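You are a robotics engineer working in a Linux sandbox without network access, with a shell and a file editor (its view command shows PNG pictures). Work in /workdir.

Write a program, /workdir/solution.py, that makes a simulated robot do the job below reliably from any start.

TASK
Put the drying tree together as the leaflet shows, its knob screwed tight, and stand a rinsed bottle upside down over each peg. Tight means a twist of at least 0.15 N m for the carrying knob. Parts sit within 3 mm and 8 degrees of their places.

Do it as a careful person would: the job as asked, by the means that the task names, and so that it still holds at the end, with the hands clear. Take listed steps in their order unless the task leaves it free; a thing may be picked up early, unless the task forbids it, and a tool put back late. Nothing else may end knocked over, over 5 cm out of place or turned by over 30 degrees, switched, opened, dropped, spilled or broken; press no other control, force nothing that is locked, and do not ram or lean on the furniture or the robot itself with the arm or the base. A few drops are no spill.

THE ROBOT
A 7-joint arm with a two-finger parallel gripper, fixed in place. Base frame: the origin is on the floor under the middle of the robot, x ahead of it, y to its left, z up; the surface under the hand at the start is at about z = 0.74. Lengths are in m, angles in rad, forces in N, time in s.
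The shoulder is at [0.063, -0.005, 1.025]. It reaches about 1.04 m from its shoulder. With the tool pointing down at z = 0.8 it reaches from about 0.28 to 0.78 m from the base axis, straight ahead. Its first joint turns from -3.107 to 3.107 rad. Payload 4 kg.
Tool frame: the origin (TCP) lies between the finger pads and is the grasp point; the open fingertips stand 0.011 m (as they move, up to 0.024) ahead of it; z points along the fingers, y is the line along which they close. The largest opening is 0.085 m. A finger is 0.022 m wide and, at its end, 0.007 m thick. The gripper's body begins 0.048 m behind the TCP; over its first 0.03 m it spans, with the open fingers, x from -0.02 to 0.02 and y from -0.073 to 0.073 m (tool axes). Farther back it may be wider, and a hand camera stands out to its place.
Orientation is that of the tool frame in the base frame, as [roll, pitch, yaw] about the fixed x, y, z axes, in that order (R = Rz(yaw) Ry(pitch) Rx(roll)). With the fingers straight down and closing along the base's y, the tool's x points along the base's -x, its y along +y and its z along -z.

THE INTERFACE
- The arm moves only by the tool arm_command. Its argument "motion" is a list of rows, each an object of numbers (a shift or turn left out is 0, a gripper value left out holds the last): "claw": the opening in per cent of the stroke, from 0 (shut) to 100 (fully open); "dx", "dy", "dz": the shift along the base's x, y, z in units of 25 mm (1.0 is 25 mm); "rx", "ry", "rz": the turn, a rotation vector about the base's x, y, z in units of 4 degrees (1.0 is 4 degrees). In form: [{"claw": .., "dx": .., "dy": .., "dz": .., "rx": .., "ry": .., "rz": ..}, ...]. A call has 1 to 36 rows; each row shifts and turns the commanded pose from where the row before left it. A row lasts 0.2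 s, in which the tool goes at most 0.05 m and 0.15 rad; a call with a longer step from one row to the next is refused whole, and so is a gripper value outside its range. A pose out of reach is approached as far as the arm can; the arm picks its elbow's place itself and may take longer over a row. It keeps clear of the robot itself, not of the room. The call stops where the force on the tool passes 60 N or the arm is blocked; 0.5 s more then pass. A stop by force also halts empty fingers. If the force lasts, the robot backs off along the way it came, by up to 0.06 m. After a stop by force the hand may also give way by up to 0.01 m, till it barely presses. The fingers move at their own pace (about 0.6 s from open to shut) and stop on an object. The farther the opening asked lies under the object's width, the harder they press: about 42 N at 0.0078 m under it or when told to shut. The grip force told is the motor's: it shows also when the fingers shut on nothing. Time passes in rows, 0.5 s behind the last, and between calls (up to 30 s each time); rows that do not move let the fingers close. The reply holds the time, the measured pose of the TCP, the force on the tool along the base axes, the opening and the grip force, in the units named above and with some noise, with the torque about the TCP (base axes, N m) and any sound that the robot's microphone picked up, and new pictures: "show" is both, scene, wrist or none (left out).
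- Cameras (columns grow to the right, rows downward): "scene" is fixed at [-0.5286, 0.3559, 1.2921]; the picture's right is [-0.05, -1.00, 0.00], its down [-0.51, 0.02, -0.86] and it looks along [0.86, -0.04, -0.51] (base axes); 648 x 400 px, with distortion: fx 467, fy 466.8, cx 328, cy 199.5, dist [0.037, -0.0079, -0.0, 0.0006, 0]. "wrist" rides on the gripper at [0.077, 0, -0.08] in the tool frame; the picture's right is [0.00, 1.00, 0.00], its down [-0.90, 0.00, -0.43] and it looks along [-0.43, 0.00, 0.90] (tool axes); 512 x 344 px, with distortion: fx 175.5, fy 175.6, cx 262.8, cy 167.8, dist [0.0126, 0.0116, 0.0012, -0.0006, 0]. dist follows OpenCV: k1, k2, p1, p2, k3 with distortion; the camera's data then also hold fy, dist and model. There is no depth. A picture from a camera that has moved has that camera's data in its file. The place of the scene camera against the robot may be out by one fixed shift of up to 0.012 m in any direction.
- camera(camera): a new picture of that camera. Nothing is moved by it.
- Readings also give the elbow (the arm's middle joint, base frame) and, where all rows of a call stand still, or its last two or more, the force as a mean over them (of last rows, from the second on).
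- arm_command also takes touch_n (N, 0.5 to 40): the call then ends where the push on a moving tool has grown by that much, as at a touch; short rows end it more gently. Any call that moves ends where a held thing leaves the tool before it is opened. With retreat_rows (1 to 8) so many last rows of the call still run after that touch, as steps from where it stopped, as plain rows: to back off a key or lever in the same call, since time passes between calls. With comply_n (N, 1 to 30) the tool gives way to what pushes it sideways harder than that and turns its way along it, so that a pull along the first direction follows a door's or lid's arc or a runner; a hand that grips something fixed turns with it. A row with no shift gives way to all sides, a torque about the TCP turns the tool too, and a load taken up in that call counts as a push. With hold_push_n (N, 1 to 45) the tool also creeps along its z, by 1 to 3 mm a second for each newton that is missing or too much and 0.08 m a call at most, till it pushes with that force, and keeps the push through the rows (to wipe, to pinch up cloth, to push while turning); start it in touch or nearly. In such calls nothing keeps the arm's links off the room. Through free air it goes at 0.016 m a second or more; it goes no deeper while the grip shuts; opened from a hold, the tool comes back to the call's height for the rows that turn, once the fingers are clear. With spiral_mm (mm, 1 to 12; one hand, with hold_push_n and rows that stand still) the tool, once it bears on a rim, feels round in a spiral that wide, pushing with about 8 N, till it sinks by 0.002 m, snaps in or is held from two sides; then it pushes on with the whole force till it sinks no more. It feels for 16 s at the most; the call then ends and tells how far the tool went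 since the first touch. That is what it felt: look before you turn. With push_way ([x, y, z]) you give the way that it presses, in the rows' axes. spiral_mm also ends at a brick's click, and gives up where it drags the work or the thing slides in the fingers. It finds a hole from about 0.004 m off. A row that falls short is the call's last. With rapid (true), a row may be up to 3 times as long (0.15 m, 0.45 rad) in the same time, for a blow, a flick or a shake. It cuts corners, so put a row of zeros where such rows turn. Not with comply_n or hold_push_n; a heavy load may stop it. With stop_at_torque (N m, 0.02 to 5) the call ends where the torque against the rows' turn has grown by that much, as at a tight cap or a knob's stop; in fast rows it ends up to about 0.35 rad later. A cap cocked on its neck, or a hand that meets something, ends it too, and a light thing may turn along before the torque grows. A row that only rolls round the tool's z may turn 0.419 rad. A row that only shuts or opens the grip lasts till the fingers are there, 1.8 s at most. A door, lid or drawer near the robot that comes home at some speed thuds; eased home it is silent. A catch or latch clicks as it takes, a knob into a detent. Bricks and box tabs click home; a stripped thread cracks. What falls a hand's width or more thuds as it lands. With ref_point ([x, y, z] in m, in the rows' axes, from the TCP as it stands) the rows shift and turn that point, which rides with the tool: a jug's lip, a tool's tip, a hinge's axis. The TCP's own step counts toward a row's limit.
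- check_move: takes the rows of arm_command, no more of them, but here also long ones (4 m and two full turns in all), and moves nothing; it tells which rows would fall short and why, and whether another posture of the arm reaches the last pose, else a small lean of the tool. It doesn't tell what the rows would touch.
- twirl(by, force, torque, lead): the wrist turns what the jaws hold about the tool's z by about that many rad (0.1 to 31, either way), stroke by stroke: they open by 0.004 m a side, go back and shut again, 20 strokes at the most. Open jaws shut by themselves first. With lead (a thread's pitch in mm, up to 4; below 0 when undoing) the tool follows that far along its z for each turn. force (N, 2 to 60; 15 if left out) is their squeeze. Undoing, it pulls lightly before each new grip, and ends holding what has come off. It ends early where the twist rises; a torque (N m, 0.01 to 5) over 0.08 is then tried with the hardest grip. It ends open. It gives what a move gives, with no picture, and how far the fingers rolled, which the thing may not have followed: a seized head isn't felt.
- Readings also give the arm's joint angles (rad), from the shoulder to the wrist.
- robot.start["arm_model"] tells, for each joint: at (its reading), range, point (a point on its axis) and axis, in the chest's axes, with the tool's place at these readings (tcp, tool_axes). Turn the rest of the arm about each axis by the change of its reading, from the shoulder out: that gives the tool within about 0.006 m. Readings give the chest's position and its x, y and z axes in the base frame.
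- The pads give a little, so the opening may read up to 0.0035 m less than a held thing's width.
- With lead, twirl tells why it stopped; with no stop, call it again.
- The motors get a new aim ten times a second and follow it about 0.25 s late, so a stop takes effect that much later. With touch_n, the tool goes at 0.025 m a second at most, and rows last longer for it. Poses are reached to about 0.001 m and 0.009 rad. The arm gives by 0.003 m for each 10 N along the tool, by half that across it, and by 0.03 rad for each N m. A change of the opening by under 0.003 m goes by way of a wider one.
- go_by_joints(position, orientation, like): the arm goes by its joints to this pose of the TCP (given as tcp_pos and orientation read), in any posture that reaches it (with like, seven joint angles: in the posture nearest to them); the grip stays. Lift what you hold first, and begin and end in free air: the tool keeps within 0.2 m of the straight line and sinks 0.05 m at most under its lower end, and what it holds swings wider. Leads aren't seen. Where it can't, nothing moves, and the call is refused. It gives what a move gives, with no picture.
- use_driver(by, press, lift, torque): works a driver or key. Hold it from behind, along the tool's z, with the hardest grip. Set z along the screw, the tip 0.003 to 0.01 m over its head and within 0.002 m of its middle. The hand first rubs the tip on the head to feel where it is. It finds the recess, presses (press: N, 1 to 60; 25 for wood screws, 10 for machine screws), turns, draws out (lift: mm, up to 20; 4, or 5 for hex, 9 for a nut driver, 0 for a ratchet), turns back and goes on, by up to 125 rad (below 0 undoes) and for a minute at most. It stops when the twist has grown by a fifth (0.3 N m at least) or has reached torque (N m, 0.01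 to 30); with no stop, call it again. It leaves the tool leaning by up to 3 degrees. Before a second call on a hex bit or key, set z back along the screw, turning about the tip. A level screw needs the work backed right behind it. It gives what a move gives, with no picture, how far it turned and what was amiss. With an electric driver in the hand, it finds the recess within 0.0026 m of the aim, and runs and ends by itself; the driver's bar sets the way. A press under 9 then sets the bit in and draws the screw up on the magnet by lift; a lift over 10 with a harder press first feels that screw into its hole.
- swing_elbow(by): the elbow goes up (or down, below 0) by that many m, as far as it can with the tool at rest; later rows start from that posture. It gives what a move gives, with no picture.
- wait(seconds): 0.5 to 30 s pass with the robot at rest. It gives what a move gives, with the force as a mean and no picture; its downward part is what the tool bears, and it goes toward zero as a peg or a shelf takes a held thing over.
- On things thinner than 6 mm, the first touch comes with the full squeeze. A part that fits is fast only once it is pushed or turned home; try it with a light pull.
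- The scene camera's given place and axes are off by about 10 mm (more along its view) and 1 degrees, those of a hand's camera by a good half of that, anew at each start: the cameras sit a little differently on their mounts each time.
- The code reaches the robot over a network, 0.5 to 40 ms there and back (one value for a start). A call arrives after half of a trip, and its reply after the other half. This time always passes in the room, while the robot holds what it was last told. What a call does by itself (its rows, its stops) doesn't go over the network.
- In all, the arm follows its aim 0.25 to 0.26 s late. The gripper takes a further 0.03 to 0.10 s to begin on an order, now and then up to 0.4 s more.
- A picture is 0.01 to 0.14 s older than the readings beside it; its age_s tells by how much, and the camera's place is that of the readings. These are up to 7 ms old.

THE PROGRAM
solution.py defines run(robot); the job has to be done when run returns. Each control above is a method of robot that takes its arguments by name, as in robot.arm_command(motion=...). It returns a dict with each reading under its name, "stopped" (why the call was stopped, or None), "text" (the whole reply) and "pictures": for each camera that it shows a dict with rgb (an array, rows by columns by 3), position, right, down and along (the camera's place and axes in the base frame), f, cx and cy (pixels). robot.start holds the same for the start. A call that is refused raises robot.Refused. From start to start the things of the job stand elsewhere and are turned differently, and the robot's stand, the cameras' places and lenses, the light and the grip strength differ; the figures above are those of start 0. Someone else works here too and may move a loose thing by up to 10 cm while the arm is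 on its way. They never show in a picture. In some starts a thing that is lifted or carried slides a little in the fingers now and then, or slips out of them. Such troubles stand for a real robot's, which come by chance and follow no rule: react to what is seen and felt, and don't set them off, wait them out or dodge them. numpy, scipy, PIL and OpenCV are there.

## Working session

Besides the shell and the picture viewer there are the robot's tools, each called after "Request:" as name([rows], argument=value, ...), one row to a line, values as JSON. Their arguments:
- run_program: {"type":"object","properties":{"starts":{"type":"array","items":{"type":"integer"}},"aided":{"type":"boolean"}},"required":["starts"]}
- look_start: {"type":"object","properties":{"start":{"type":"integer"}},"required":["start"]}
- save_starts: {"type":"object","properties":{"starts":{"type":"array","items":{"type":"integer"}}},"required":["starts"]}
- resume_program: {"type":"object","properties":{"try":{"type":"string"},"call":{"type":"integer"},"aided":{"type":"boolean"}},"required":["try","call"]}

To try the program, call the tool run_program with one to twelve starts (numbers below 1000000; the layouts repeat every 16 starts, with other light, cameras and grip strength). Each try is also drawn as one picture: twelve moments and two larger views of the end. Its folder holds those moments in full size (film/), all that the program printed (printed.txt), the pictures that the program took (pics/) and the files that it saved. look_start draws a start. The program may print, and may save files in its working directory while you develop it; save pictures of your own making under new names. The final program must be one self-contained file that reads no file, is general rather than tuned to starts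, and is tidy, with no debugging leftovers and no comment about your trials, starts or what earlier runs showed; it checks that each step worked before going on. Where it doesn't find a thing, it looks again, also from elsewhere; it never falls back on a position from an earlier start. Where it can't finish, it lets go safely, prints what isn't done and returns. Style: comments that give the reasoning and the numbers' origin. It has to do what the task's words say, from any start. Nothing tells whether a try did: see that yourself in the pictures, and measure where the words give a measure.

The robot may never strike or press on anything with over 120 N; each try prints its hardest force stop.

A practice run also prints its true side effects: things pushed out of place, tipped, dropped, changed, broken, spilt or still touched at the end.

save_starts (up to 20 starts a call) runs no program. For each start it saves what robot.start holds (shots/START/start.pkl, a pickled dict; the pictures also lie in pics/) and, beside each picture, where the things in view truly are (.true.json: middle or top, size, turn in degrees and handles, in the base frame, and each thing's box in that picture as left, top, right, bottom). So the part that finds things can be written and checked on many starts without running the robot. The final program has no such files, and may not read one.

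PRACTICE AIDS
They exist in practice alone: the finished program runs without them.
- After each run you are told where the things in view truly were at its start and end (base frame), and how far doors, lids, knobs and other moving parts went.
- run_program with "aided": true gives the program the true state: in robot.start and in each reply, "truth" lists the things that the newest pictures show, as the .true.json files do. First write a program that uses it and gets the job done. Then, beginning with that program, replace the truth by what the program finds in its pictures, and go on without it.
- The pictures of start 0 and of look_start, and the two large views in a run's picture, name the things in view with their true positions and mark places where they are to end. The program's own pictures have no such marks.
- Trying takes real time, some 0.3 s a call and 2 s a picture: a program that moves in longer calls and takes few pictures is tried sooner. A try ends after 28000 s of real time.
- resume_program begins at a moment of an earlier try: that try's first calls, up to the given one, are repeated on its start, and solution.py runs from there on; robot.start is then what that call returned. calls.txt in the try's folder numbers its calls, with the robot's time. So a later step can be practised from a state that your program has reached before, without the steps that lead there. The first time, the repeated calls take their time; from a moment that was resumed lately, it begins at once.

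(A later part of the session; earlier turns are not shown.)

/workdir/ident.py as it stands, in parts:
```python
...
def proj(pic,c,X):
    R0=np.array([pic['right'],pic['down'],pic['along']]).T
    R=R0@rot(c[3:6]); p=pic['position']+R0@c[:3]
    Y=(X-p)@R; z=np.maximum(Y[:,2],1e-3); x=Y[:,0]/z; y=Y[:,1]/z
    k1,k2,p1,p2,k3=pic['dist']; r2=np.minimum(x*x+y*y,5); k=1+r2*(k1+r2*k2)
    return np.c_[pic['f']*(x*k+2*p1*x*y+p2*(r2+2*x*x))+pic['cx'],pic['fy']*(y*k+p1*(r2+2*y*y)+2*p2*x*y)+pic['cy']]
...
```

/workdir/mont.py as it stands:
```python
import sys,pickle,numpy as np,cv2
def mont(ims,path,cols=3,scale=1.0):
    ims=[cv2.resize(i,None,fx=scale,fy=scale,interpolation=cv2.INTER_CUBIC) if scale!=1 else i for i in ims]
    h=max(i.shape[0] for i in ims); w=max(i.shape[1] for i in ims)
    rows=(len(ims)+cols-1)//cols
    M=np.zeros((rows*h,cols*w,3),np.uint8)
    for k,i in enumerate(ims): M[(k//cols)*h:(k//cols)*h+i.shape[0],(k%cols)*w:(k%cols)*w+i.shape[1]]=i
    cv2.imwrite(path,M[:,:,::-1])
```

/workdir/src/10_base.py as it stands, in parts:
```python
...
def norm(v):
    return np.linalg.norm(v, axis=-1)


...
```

Request:
run_program(starts=[2,4,5,6,7,10,12,15], aided=true)

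```text
start 2: the program ran to its end; ended at 48 s after 19 calls; force stops 0; side effects: none; picture: runs/007_start2/film.png
truly, at the start (base frame, m): drip dish middle [0.402, 0.081, 0.821], turned 174.0 degrees; large peg star middle [0.577, 0.461, 0.771], turned 156.0 degrees; spacer sleeve middle [0.581, 0.059, 0.775], turned -7.0 degrees; small peg star middle [0.619, 0.241, 0.771], turned 162.0 degrees; rinsed bottle middle [0.371, 0.469, 0.764], turned -87.0 degrees; rinsed bottle middle [0.375, 0.409, 0.764], turned -87.0 degrees; rinsed bottle middle [0.377, 0.349, 0.764], turned -87.0 degrees; rinsed bottle middle [0.38, 0.289, 0.764], turned -87.0 degrees; rinsed bottle middle [0.376, -0.157, 0.764], turned -72.0 degrees; rinsed bottle middle [0.394, -0.214, 0.764], turned -72.0 degrees; rinsed bottle middle [0.413, -0.271, 0.764], turned -72.0 degrees; rinsed bottle middle [0.431, -0.328, 0.764], turned -72.0 degrees; carrying knob middle [0.678, 0.12, 0.774], turned 165.0 degrees; drying tree leaflet middle [0.641, -0.205, 0.873], turned -90.0 degrees; bottle tray middle [0.404, -0.243, 0.747], turned -72.0 degrees
truly, at the end (base frame, m): drip dish middle [0.448, 0.127, 0.821], turned 174.0 degrees; large peg star middle [0.577, 0.461, 0.771], turned 156.0 degrees; spacer sleeve middle [0.581, 0.059, 0.775], turned -7.0 degrees; small peg star middle [0.619, 0.241, 0.771], turned 162.0 degrees; rinsed bottle middle [0.371, 0.469, 0.764], turned -87.0 degrees; rinsed bottle middle [0.375, 0.409, 0.764], turned -87.0 degrees; rinsed bottle middle [0.377, 0.349, 0.764], turned -87.0 degrees; rinsed bottle middle [0.38, 0.289, 0.764], turned -87.0 degrees; rinsed bottle middle [0.376, -0.157, 0.764], turned -72.0 degrees;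 rinsed bottle middle [0.394, -0.214, 0.764], turned -72.0 degrees; rinsed bottle middle [0.413, -0.271, 0.764], turned -72.0 degrees; rinsed bottle middle [0.431, -0.328, 0.764], turned -72.0 degrees; carrying knob middle [0.678, 0.12, 0.774], turned 165.0 degrees; bottle tray middle [0.376, 0.379, 0.747], turned -87.0 degrees; drying tree leaflet middle [0.641, -0.205, 0.873], turned -90.0 degrees; bottle tray middle [0.404, -0.243, 0.747], turned -72.0 degrees

start 4: the program ran to its end; ended at 46 s after 19 calls; force stops 0; side effects: none; picture: runs/007_start4/film.png
truly, at the start (base frame, m): drip dish middle [0.4, 0.373, 0.821], turned -45.0 degrees; large peg star middle [0.289, 0.784, 0.771], turned -26.0 degrees; spacer sleeve middle [0.54, 0.507, 0.775], turned 125.0 degrees; small peg star middle [0.485, 0.629, 0.771], turned -2.0 degrees; rinsed bottle middle [0.114, 0.638, 0.764], turned -55.0 degrees; rinsed bottle middle [0.148, 0.589, 0.764], turned -55.0 degrees; rinsed bottle middle [0.183, 0.539, 0.764], turned -55.0 degrees; rinsed bottle middle [0.217, 0.49, 0.764], turned -55.0 degrees; rinsed bottle middle [0.528, 0.254, 0.764], turned -49.0 degrees; rinsed bottle middle [0.567, 0.208, 0.764], turned -49.0 degrees; rinsed bottle middle [0.607, 0.163, 0.764], turned -49.0 degrees; rinsed bottle middle [0.646, 0.117, 0.764], turned -49.0 degrees; carrying knob middle [0.744, 0.1, 0.774], turned -139.0 degrees; bottle tray middle [0.166, 0.564, 0.747], turned -55.0 degrees
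truly, at the end (base frame, m): drip dish middle [0.4, 0.373, 0.821], turned -45.0 degrees; large peg star middle [0.289, 0.784, 0.771], turned -26.0 degrees; spacer sleeve middle [0.54, 0.507, 0.775], turned 125.0 degrees; small peg star middle [0.485, 0.629, 0.771], turned -2.0 degrees; rinsed bottle middle [0.114, 0.638, 0.764], turned -55.0 degrees; rinsed bottle middle [0.148, 0.589, 0.764], turned -55.0 degrees; rinsed bottle middle [0.183, 0.539, 0.764], turned -55.0 degrees; rinsed bottle middle [0.217, 0.49, 0.764], turned -55.0 degrees; rinsed bottle middle [0.528, 0.254, 0.764], turned -49.0 degrees; rinsed bottle middle [0.567, 0.208, 0.764], turned -49.0 degrees; rinsed bottle middle [0.607, 0.163, 0.764], turned -49.0 degrees; rinsed bottle middle [0.646, 0.117, 0.764], turned -49.0 degrees; carrying knob middle [0.744, 0.1, 0.774], turned -139.0 degrees; bottle tray middle [0.587, 0.186, 0.747], turned -49.0 degrees; drying tree leaflet middle [0.761, 0.349, 0.873], turned -43.0 degrees; bottle tray middle [0.166, 0.564, 0.747], turned -55.0 degrees

start 5: the program ran to its end; ended at 47 s after 19 calls; force stops 0; side effects: none; picture: runs/007_start5/film.png
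truly, at the start (base frame, m): drip dish middle [0.416, -0.015, 0.821], turned -92.0 degrees; large peg star middle [0.586, 0.366, 0.771], turned -93.0 degrees; spacer sleeve middle [0.605, -0.012, 0.775], turned -25.0 degrees; small peg star middle [0.652, 0.191, 0.771], turned 86.0 degrees; rinsed bottle middle [0.385, 0.401, 0.764], turned -100.0 degrees; rinsed bottle middle [0.375, 0.341, 0.764], turned -100.0 degrees; rinsed bottle middle [0.365, 0.282, 0.764], turned -100.0 degrees; rinsed bottle middle [0.355, 0.223, 0.764], turned -100.0 degrees; rinsed bottle middle [0.386, -0.19, 0.764], turned -88.0 degrees; rinsed bottle middle [0.389, -0.25, 0.764], turned -88.0 degrees; rinsed bottle middle [0.391, -0.31, 0.764], turned -88.0 degrees; rinsed bottle middle [0.393, -0.37, 0.764], turned -88.0 degrees; carrying knob middle [0.505, -0.25, 0.774], turned -80.0 degrees; bottle tray middle [0.37, 0.312, 0.747], turned -100.0 degrees; strainer cup middle [0.345, 0.605, 0.771], turned -90.0 degrees; tap spigot middle [0.41, 0.605, 0.774], turned -90.0 degrees
truly, at the end (base frame, m): drip dish middle [0.416, -0.015, 0.821], turned -92.0 degrees; large peg star middle [0.586, 0.366, 0.771], turned -93.0 degrees; spacer sleeve middle [0.605, -0.012, 0.775], turned -25.0 degrees; small peg star middle [0.652, 0.191, 0.771], turned 86.0 degrees; rinsed bottle middle [0.385, 0.401, 0.764], turned -100.0 degrees; rinsed bottle middle [0.375, 0.341, 0.764], turned -100.0 degrees; rinsed bottle middle [0.365, 0.282, 0.764], turned -100.0 degrees; rinsed bottle middle [0.355, 0.223, 0.764], turned -100.0 degrees; rinsed bottle middle [0.386, -0.19, 0.764], turned -88.0 degrees; rinsed bottle middle [0.389, -0.25, 0.764], turned -88.0 degrees; rinsed bottle middle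 [0.391, -0.31, 0.764], turned -88.0 degrees; rinsed bottle middle [0.393, -0.37, 0.764], turned -88.0 degrees; carrying knob middle [0.505, -0.25, 0.774], turned -80.0 degrees; bottle tray middle [0.39, -0.28, 0.747], turned -88.0 degrees; drying tree leaflet middle [0.645, -0.305, 0.873], turned -90.0 degrees; bottle tray middle [0.37, 0.312, 0.747], turned -100.0 degrees

start 6: the program ran to its end; ended at 50 s after 19 calls; force stops 0; side effects: none; picture: runs/007_start6/film.png
truly, at the start (base frame, m): drip dish middle [0.346, 0.467, 0.821], turned -45.0 degrees; large peg star middle [0.294, 0.777, 0.771], turned -96.0 degrees; spacer sleeve middle [0.504, 0.39, 0.775], turned 72.0 degrees; small peg star middle [0.468, 0.651, 0.771], turned -64.0 degrees; rinsed bottle middle [0.064, 0.708, 0.764], turned -58.0 degrees; rinsed bottle middle [0.095, 0.657, 0.764], turned -58.0 degrees; rinsed bottle middle [0.127, 0.606, 0.764], turned -58.0 degrees; rinsed bottle middle [0.158, 0.555, 0.764], turned -58.0 degrees; rinsed bottle middle [0.431, 0.29, 0.764], turned -44.0 degrees; rinsed bottle middle [0.474, 0.248, 0.764], turned -44.0 degrees; rinsed bottle middle [0.517, 0.207, 0.764], turned -44.0 degrees; rinsed bottle middle [0.56, 0.165, 0.764], turned -44.0 degrees; carrying knob middle [0.656, 0.088, 0.774], turned -161.0 degrees; bottle tray middle [0.495, 0.228, 0.747], turned -44.0 degrees; drying tree leaflet middle [0.704, 0.414, 0.873], turned -45.0 degrees
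truly, at the end (base frame, m): drip dish middle [0.346, 0.467, 0.821], turned -45.0 degrees; large peg star middle [0.294, 0.777, 0.771], turned -96.0 degrees; spacer sleeve middle [0.504, 0.39, 0.775], turned 72.0 degrees; small peg star middle [0.468, 0.651, 0.771], turned -64.0 degrees; rinsed bottle middle [0.064, 0.708, 0.764], turned -58.0 degrees; rinsed bottle middle [0.095, 0.657, 0.764], turned -58.0 degrees; rinsed bottle middle [0.127, 0.606, 0.764], turned -58.0 degrees; rinsed bottle middle [0.158, 0.555, 0.764], turned -58.0 degrees; rinsed bottle middle [0.431, 0.29, 0.764], turned -44.0 degrees; rinsed bottle middle [0.474, 0.248, 0.764], turned -44.0 degrees; rinsed bottle middle [0.517, 0.207, 0.764], turned -44.0 degrees; rinsed bottle middle [0.56, 0.165, 0.764], turned -44.0 degrees; carrying knob middle [0.656, 0.088, 0.774], turned -161.0 degrees; bottle tray middle [0.495, 0.228, 0.747], turned -44.0 degrees; bottle tray middle [0.111, 0.631, 0.747], turned -58.0 degrees; drying tree leaflet middle [0.704, 0.414, 0.873], turned -45.0 degrees

start 7: the program ran to its end; ended at 44 s after 19 calls; force stops 0; side effects: none; picture: runs/007_start7/film.png
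truly, at the start (base frame, m): drip dish middle [0.453, 0.361, 0.821], turned -45.0 degrees; large peg star middle [0.283, 0.715, 0.771], turned -144.0 degrees; spacer sleeve middle [0.726, -0.032, 0.775], turned -101.0 degrees; small peg star middle [0.477, 0.59, 0.771], turned 22.0 degrees; rinsed bottle middle [0.109, 0.611, 0.764], turned -46.0 degrees; rinsed bottle middle [0.151, 0.568, 0.764], turned -46.0 degrees; rinsed bottle middle [0.192, 0.524, 0.764], turned -46.0 degrees; rinsed bottle middle [0.234, 0.481, 0.764], turned -46.0 degrees; rinsed bottle middle [0.522, 0.187, 0.764], turned -47.0 degrees; rinsed bottle middle [0.563, 0.143, 0.764], turned -47.0 degrees; rinsed bottle middle [0.603, 0.099, 0.764], turned -47.0 degrees; rinsed bottle middle [0.644, 0.055, 0.764], turned -47.0 degrees; carrying knob middle [0.7, 0.189, 0.774], turned -1.0 degrees; bottle tray middle [0.172, 0.546, 0.747], turned -46.0 degrees; strainer cup middle [-0.042, 0.742, 0.771], turned -45.0 degrees; tap spigot middle [0.004, 0.788, 0.774], turned -45.0 degrees
truly, at the end (base frame, m): drip dish middle [0.453, 0.361, 0.821], turned -45.0 degrees; large peg star middle [0.283, 0.715, 0.771], turned -144.0 degrees; spacer sleeve middle [0.726, -0.032, 0.775], turned -101.0 degrees; small peg star middle [0.477, 0.59, 0.771], turned 22.0 degrees; rinsed bottle middle [0.109, 0.611, 0.764], turned -46.0 degrees; rinsed bottle middle [0.151, 0.568, 0.764], turned -46.0 degrees; rinsed bottle middle [0.192, 0.524, 0.764], turned -46.0 degrees; rinsed bottle middle [0.234, 0.481, 0.764], turned -46.0 degrees; rinsed bottle middle [0.522, 0.187, 0.764], turned -47.0 degrees; rinsed bottle middle [0.563, 0.143, 0.764], turned -47.0 degrees; rinsed bottle middle [0.603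, 0.099, 0.764], turned -47.0 degrees; rinsed bottle middle [0.644, 0.055, 0.764], turned -47.0 degrees; carrying knob middle [0.7, 0.189, 0.774], turned -1.0 degrees; bottle tray middle [0.583, 0.121, 0.747], turned -47.0 degrees; drying tree leaflet middle [0.802, 0.321, 0.873], turned -45.0 degrees; bottle tray middle [0.172, 0.546, 0.747], turned -46.0 degrees

start 10: the program ran to its end; ended at 46 s after 19 calls; force stops 0; side effects: none; picture: runs/007_start10/film.png
truly, at the start (base frame, m): drip dish middle [0.315, 0.343, 0.821], turned -44.0 degrees; large peg star middle [0.172, 0.751, 0.771], turned 124.0 degrees; spacer sleeve middle [0.59, -0.035, 0.775], turned -145.0 degrees; small peg star middle [0.309, 0.628, 0.771], turned -53.0 degrees; rinsed bottle middle [-0.01, 0.641, 0.764], turned -56.0 degrees; rinsed bottle middle [0.024, 0.591, 0.764], turned -56.0 degrees; rinsed bottle middle [0.057, 0.542, 0.764], turned -56.0 degrees; rinsed bottle middle [0.091, 0.492, 0.764], turned -56.0 degrees; rinsed bottle middle [0.409, 0.182, 0.764], turned -45.0 degrees; rinsed bottle middle [0.451, 0.14, 0.764], turned -45.0 degrees; rinsed bottle middle [0.493, 0.098, 0.764], turned -45.0 degrees; rinsed bottle middle [0.536, 0.055, 0.764], turned -45.0 degrees; carrying knob middle [0.443, 0.484, 0.774], turned -91.0 degrees; bottle tray middle [0.041, 0.567, 0.747], turned -56.0 degrees
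truly, at the end (base frame, m): drip dish middle [0.315, 0.343, 0.821], turned -44.0 degrees; large peg star middle [0.172, 0.751, 0.771], turned 124.0 degrees; spacer sleeve middle [0.59, -0.035, 0.775], turned -145.0 degrees; small peg star middle [0.309, 0.628, 0.771], turned -53.0 degrees; rinsed bottle middle [-0.01, 0.641, 0.764], turned -56.0 degrees; rinsed bottle middle [0.024, 0.591, 0.764], turned -56.0 degrees; rinsed bottle middle [0.057, 0.542, 0.764], turned -56.0 degrees; rinsed bottle middle [0.091, 0.492, 0.764], turned -56.0 degrees; rinsed bottle middle [0.409, 0.182, 0.764], turned -45.0 degrees; rinsed bottle middle [0.451, 0.14, 0.764], turned -45.0 degrees; rinsed bottle middle [0.493, 0.098, 0.764], turned -45.0 degrees; rinsed bottle middle [0.536, 0.055, 0.764], turned -45.0 degrees; carrying knob middle [0.443, 0.484, 0.774], turned -91.0 degrees; bottle tray middle [0.472, 0.119, 0.747], turned -45.0 degrees; drying tree leaflet middle [0.669, 0.308, 0.873], turned -45.0 degrees

start 12: the program ran to its end; ended at 45 s after 19 calls; force stops 0; side effects: none; picture: runs/007_start12/film.png
truly, at the start (base frame, m): drip dish middle [0.382, 0.29, 0.821], turned -45.0 degrees; large peg star middle [0.257, 0.674, 0.771], turned -51.0 degrees; spacer sleeve middle [0.594, 0.15, 0.775], turned 141.0 degrees; small peg star middle [0.406, 0.576, 0.771], turned 126.0 degrees; rinsed bottle middle [0.097, 0.526, 0.764], turned -54.0 degrees; rinsed bottle middle [0.132, 0.478, 0.764], turned -54.0 degrees; rinsed bottle middle [0.168, 0.429, 0.764], turned -54.0 degrees; rinsed bottle middle [0.203, 0.381, 0.764], turned -54.0 degrees; rinsed bottle middle [0.476, 0.114, 0.764], turned -49.0 degrees; rinsed bottle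 middle [0.515, 0.069, 0.764], turned -49.0 degrees; rinsed bottle middle [0.555, 0.024, 0.764], turned -49.0 degrees; rinsed bottle middle [0.594, -0.022, 0.764], turned -49.0 degrees; carrying knob middle [0.356, 0.11, 0.774], turned 151.0 degrees; bottle tray middle [0.15, 0.454, 0.747], turned -54.0 degrees
truly, at the end (base frame, m): drip dish middle [0.382, 0.29, 0.821], turned -45.0 degrees; large peg star middle [0.257, 0.674, 0.771], turned -51.0 degrees; spacer sleeve middle [0.594, 0.15, 0.775], turned 141.0 degrees; small peg star middle [0.406, 0.576, 0.771], turned 126.0 degrees; rinsed bottle middle [0.097, 0.526, 0.764], turned -54.0 degrees; rinsed bottle middle [0.132, 0.478, 0.764], turned -54.0 degrees; rinsed bottle middle [0.168, 0.429, 0.764], turned -54.0 degrees; rinsed bottle middle [0.203, 0.381, 0.764], turned -54.0 degrees; rinsed bottle middle [0.476, 0.114, 0.764], turned -49.0 degrees; rinsed bottle middle [0.515, 0.069, 0.764], turned -49.0 degrees; rinsed bottle middle [0.555, 0.024, 0.764], turned -49.0 degrees; rinsed bottle middle [0.594, -0.022, 0.764], turned -49.0 degrees; carrying knob middle [0.356, 0.11, 0.774], turned 151.0 degrees; bottle tray middle [0.15, 0.454, 0.747], turned -54.0 degrees; bottle tray middle [0.535, 0.046, 0.747], turned -49.0 degrees; drying tree leaflet middle [0.739, 0.237, 0.873], turned -45.0 degrees

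start 15: the program ran to its end; ended at 49 s after 19 calls; force stops 0; side effects: none; picture: runs/007_start15/film.png
truly, at the start (base frame, m): drip dish middle [0.403, -0.131, 0.821], turned -86.0 degrees; large peg star middle [0.624, 0.261, 0.771], turned -76.0 degrees; spacer sleeve middle [0.488, -0.352, 0.775], turned 72.0 degrees; small peg star middle [0.625, 0.065, 0.771], turned -180.0 degrees; rinsed bottle middle [0.422, 0.249, 0.764], turned -88.0 degrees; rinsed bottle middle [0.424, 0.189, 0.764], turned -88.0 degrees; rinsed bottle middle [0.426, 0.129, 0.764], turned -88.0 degrees; rinsed bottle middle [0.428, 0.069, 0.764], turned -88.0 degrees; rinsed bottle middle [0.368, -0.31, 0.764], turned -90.0 degrees; rinsed bottle middle [0.368, -0.37, 0.764], turned -90.0 degrees; rinsed bottle middle [0.368, -0.43, 0.764], turned -90.0 degrees; rinsed bottle middle [0.368, -0.49, 0.764], turned -90.0 degrees; carrying knob middle [0.323, -0.593, 0.774], turned 170.0 degrees; bottle tray middle [0.368, -0.4, 0.747], turned -90.0 degrees; drying tree leaflet middle [0.641, -0.405, 0.873], turned -90.0 degrees
truly, at the end (base frame, m): drip dish middle [0.403, -0.131, 0.821], turned -86.0 degrees; large peg star middle [0.624, 0.261, 0.771], turned -76.0 degrees; spacer sleeve middle [0.488, -0.352, 0.775], turned 72.0 degrees; small peg star middle [0.625, 0.065, 0.771], turned -180.0 degrees; rinsed bottle middle [0.422, 0.249, 0.764], turned -88.0 degrees; rinsed bottle middle [0.424, 0.189, 0.764], turned -88.0 degrees; rinsed bottle middle [0.426, 0.129, 0.764], turned -88.0 degrees; rinsed bottle middle [0.428, 0.069, 0.764], turned -88.0 degrees; rinsed bottle middle [0.368, -0.31, 0.764], turned -90.0 degrees; rinsed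 bottle middle [0.368, -0.37, 0.764], turned -90.0 degrees; rinsed bottle middle [0.368, -0.43, 0.764], turned -90.0 degrees; rinsed bottle middle [0.368, -0.49, 0.764], turned -90.0 degrees; carrying knob middle [0.323, -0.593, 0.774], turned 170.0 degrees; bottle tray middle [0.368, -0.4, 0.747], turned -90.0 degrees; bottle tray middle [0.425, 0.159, 0.747], turned -88.0 degrees; drying tree leaflet middle [0.641, -0.405, 0.873], turned -90.0 degrees
```

```bash
cd /workdir; ls runs; grep -h -c "reach" runs/0*/log.txt
```

```text
002_start0
003_start0
004_start0
005_start0
006_start0
007_start10
007_start12
007_start15
007_start2
007_start4
007_start5
007_start6
007_start7
0
0
0
0
0
0
0
0
0
0
```

```bash
cd /workdir; cat > g.py <<'EOF'
from mont import *
from ident import proj,Ro
import glob
ims=[];ort=[]
for s in (2,4,5,6,7,10,12,15):
    o,log=pickle.load(open(f'runs/007_start{s}/looks.pkl','rb'))
    if s in(2,15): ims+=[x['pictures']['wrist']['rgb'] for x in o[1:]]
    print(s,[ [t['centre'][:2] for t in x['truth'] if t['name']=='drip dish'][:1] for x in o] if s==2 else '')
    xs=np.arange(1.05,-.1,-.003); ys=np.arange(1.1,-.75,-.003); X=np.stack([*np.meshgrid(xs,ys,indexing='ij'),np.full((len(xs),len(ys)),.74)],-1)
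    best=np.full(X.shape[:2],9.);out=np.zeros(X.shape,np.uint8)
    for x in o[1:4]+o[-2:]:
        p=x['pictures']['wrist']; q=proj(p,np.zeros(6),X.reshape(-1,3)).reshape(*X.shape[:2],2).astype(np.float32)
        im=cv2.remap(p['rgb'],q[...,0],q[...,1],cv2.INTER_LINEAR); d=np.linalg.norm(X-p['position'],axis=-1)
        ok=(q[...,0]>0)&(q[...,0]<511)&(q[...,1]>0)&(q[...,1]<343)&((q[...,1]<190)|(im.max(-1)>70))&(d<best)
        out[ok]=im[ok];best[ok]=d[ok]
    ort.append(out)
mont(ort,'v/m1.png',3); mont(ims,'v/m2.png',5,.7)
EOF
python3 g.py
```

```text
2 [[[0.402, 0.081]], [[0.402, 0.081]], [[0.402, 0.081]], [[0.402, 0.081]], [[0.448, 0.127]], [[0.448, 0.127]], [[0.448, 0.127]], [[0.448, 0.127]], [[0.448, 0.127]], [[0.448, 0.127]], [[0.448, 0.127]]]
4 
5 
6 
7 
10 
12 
15 
```

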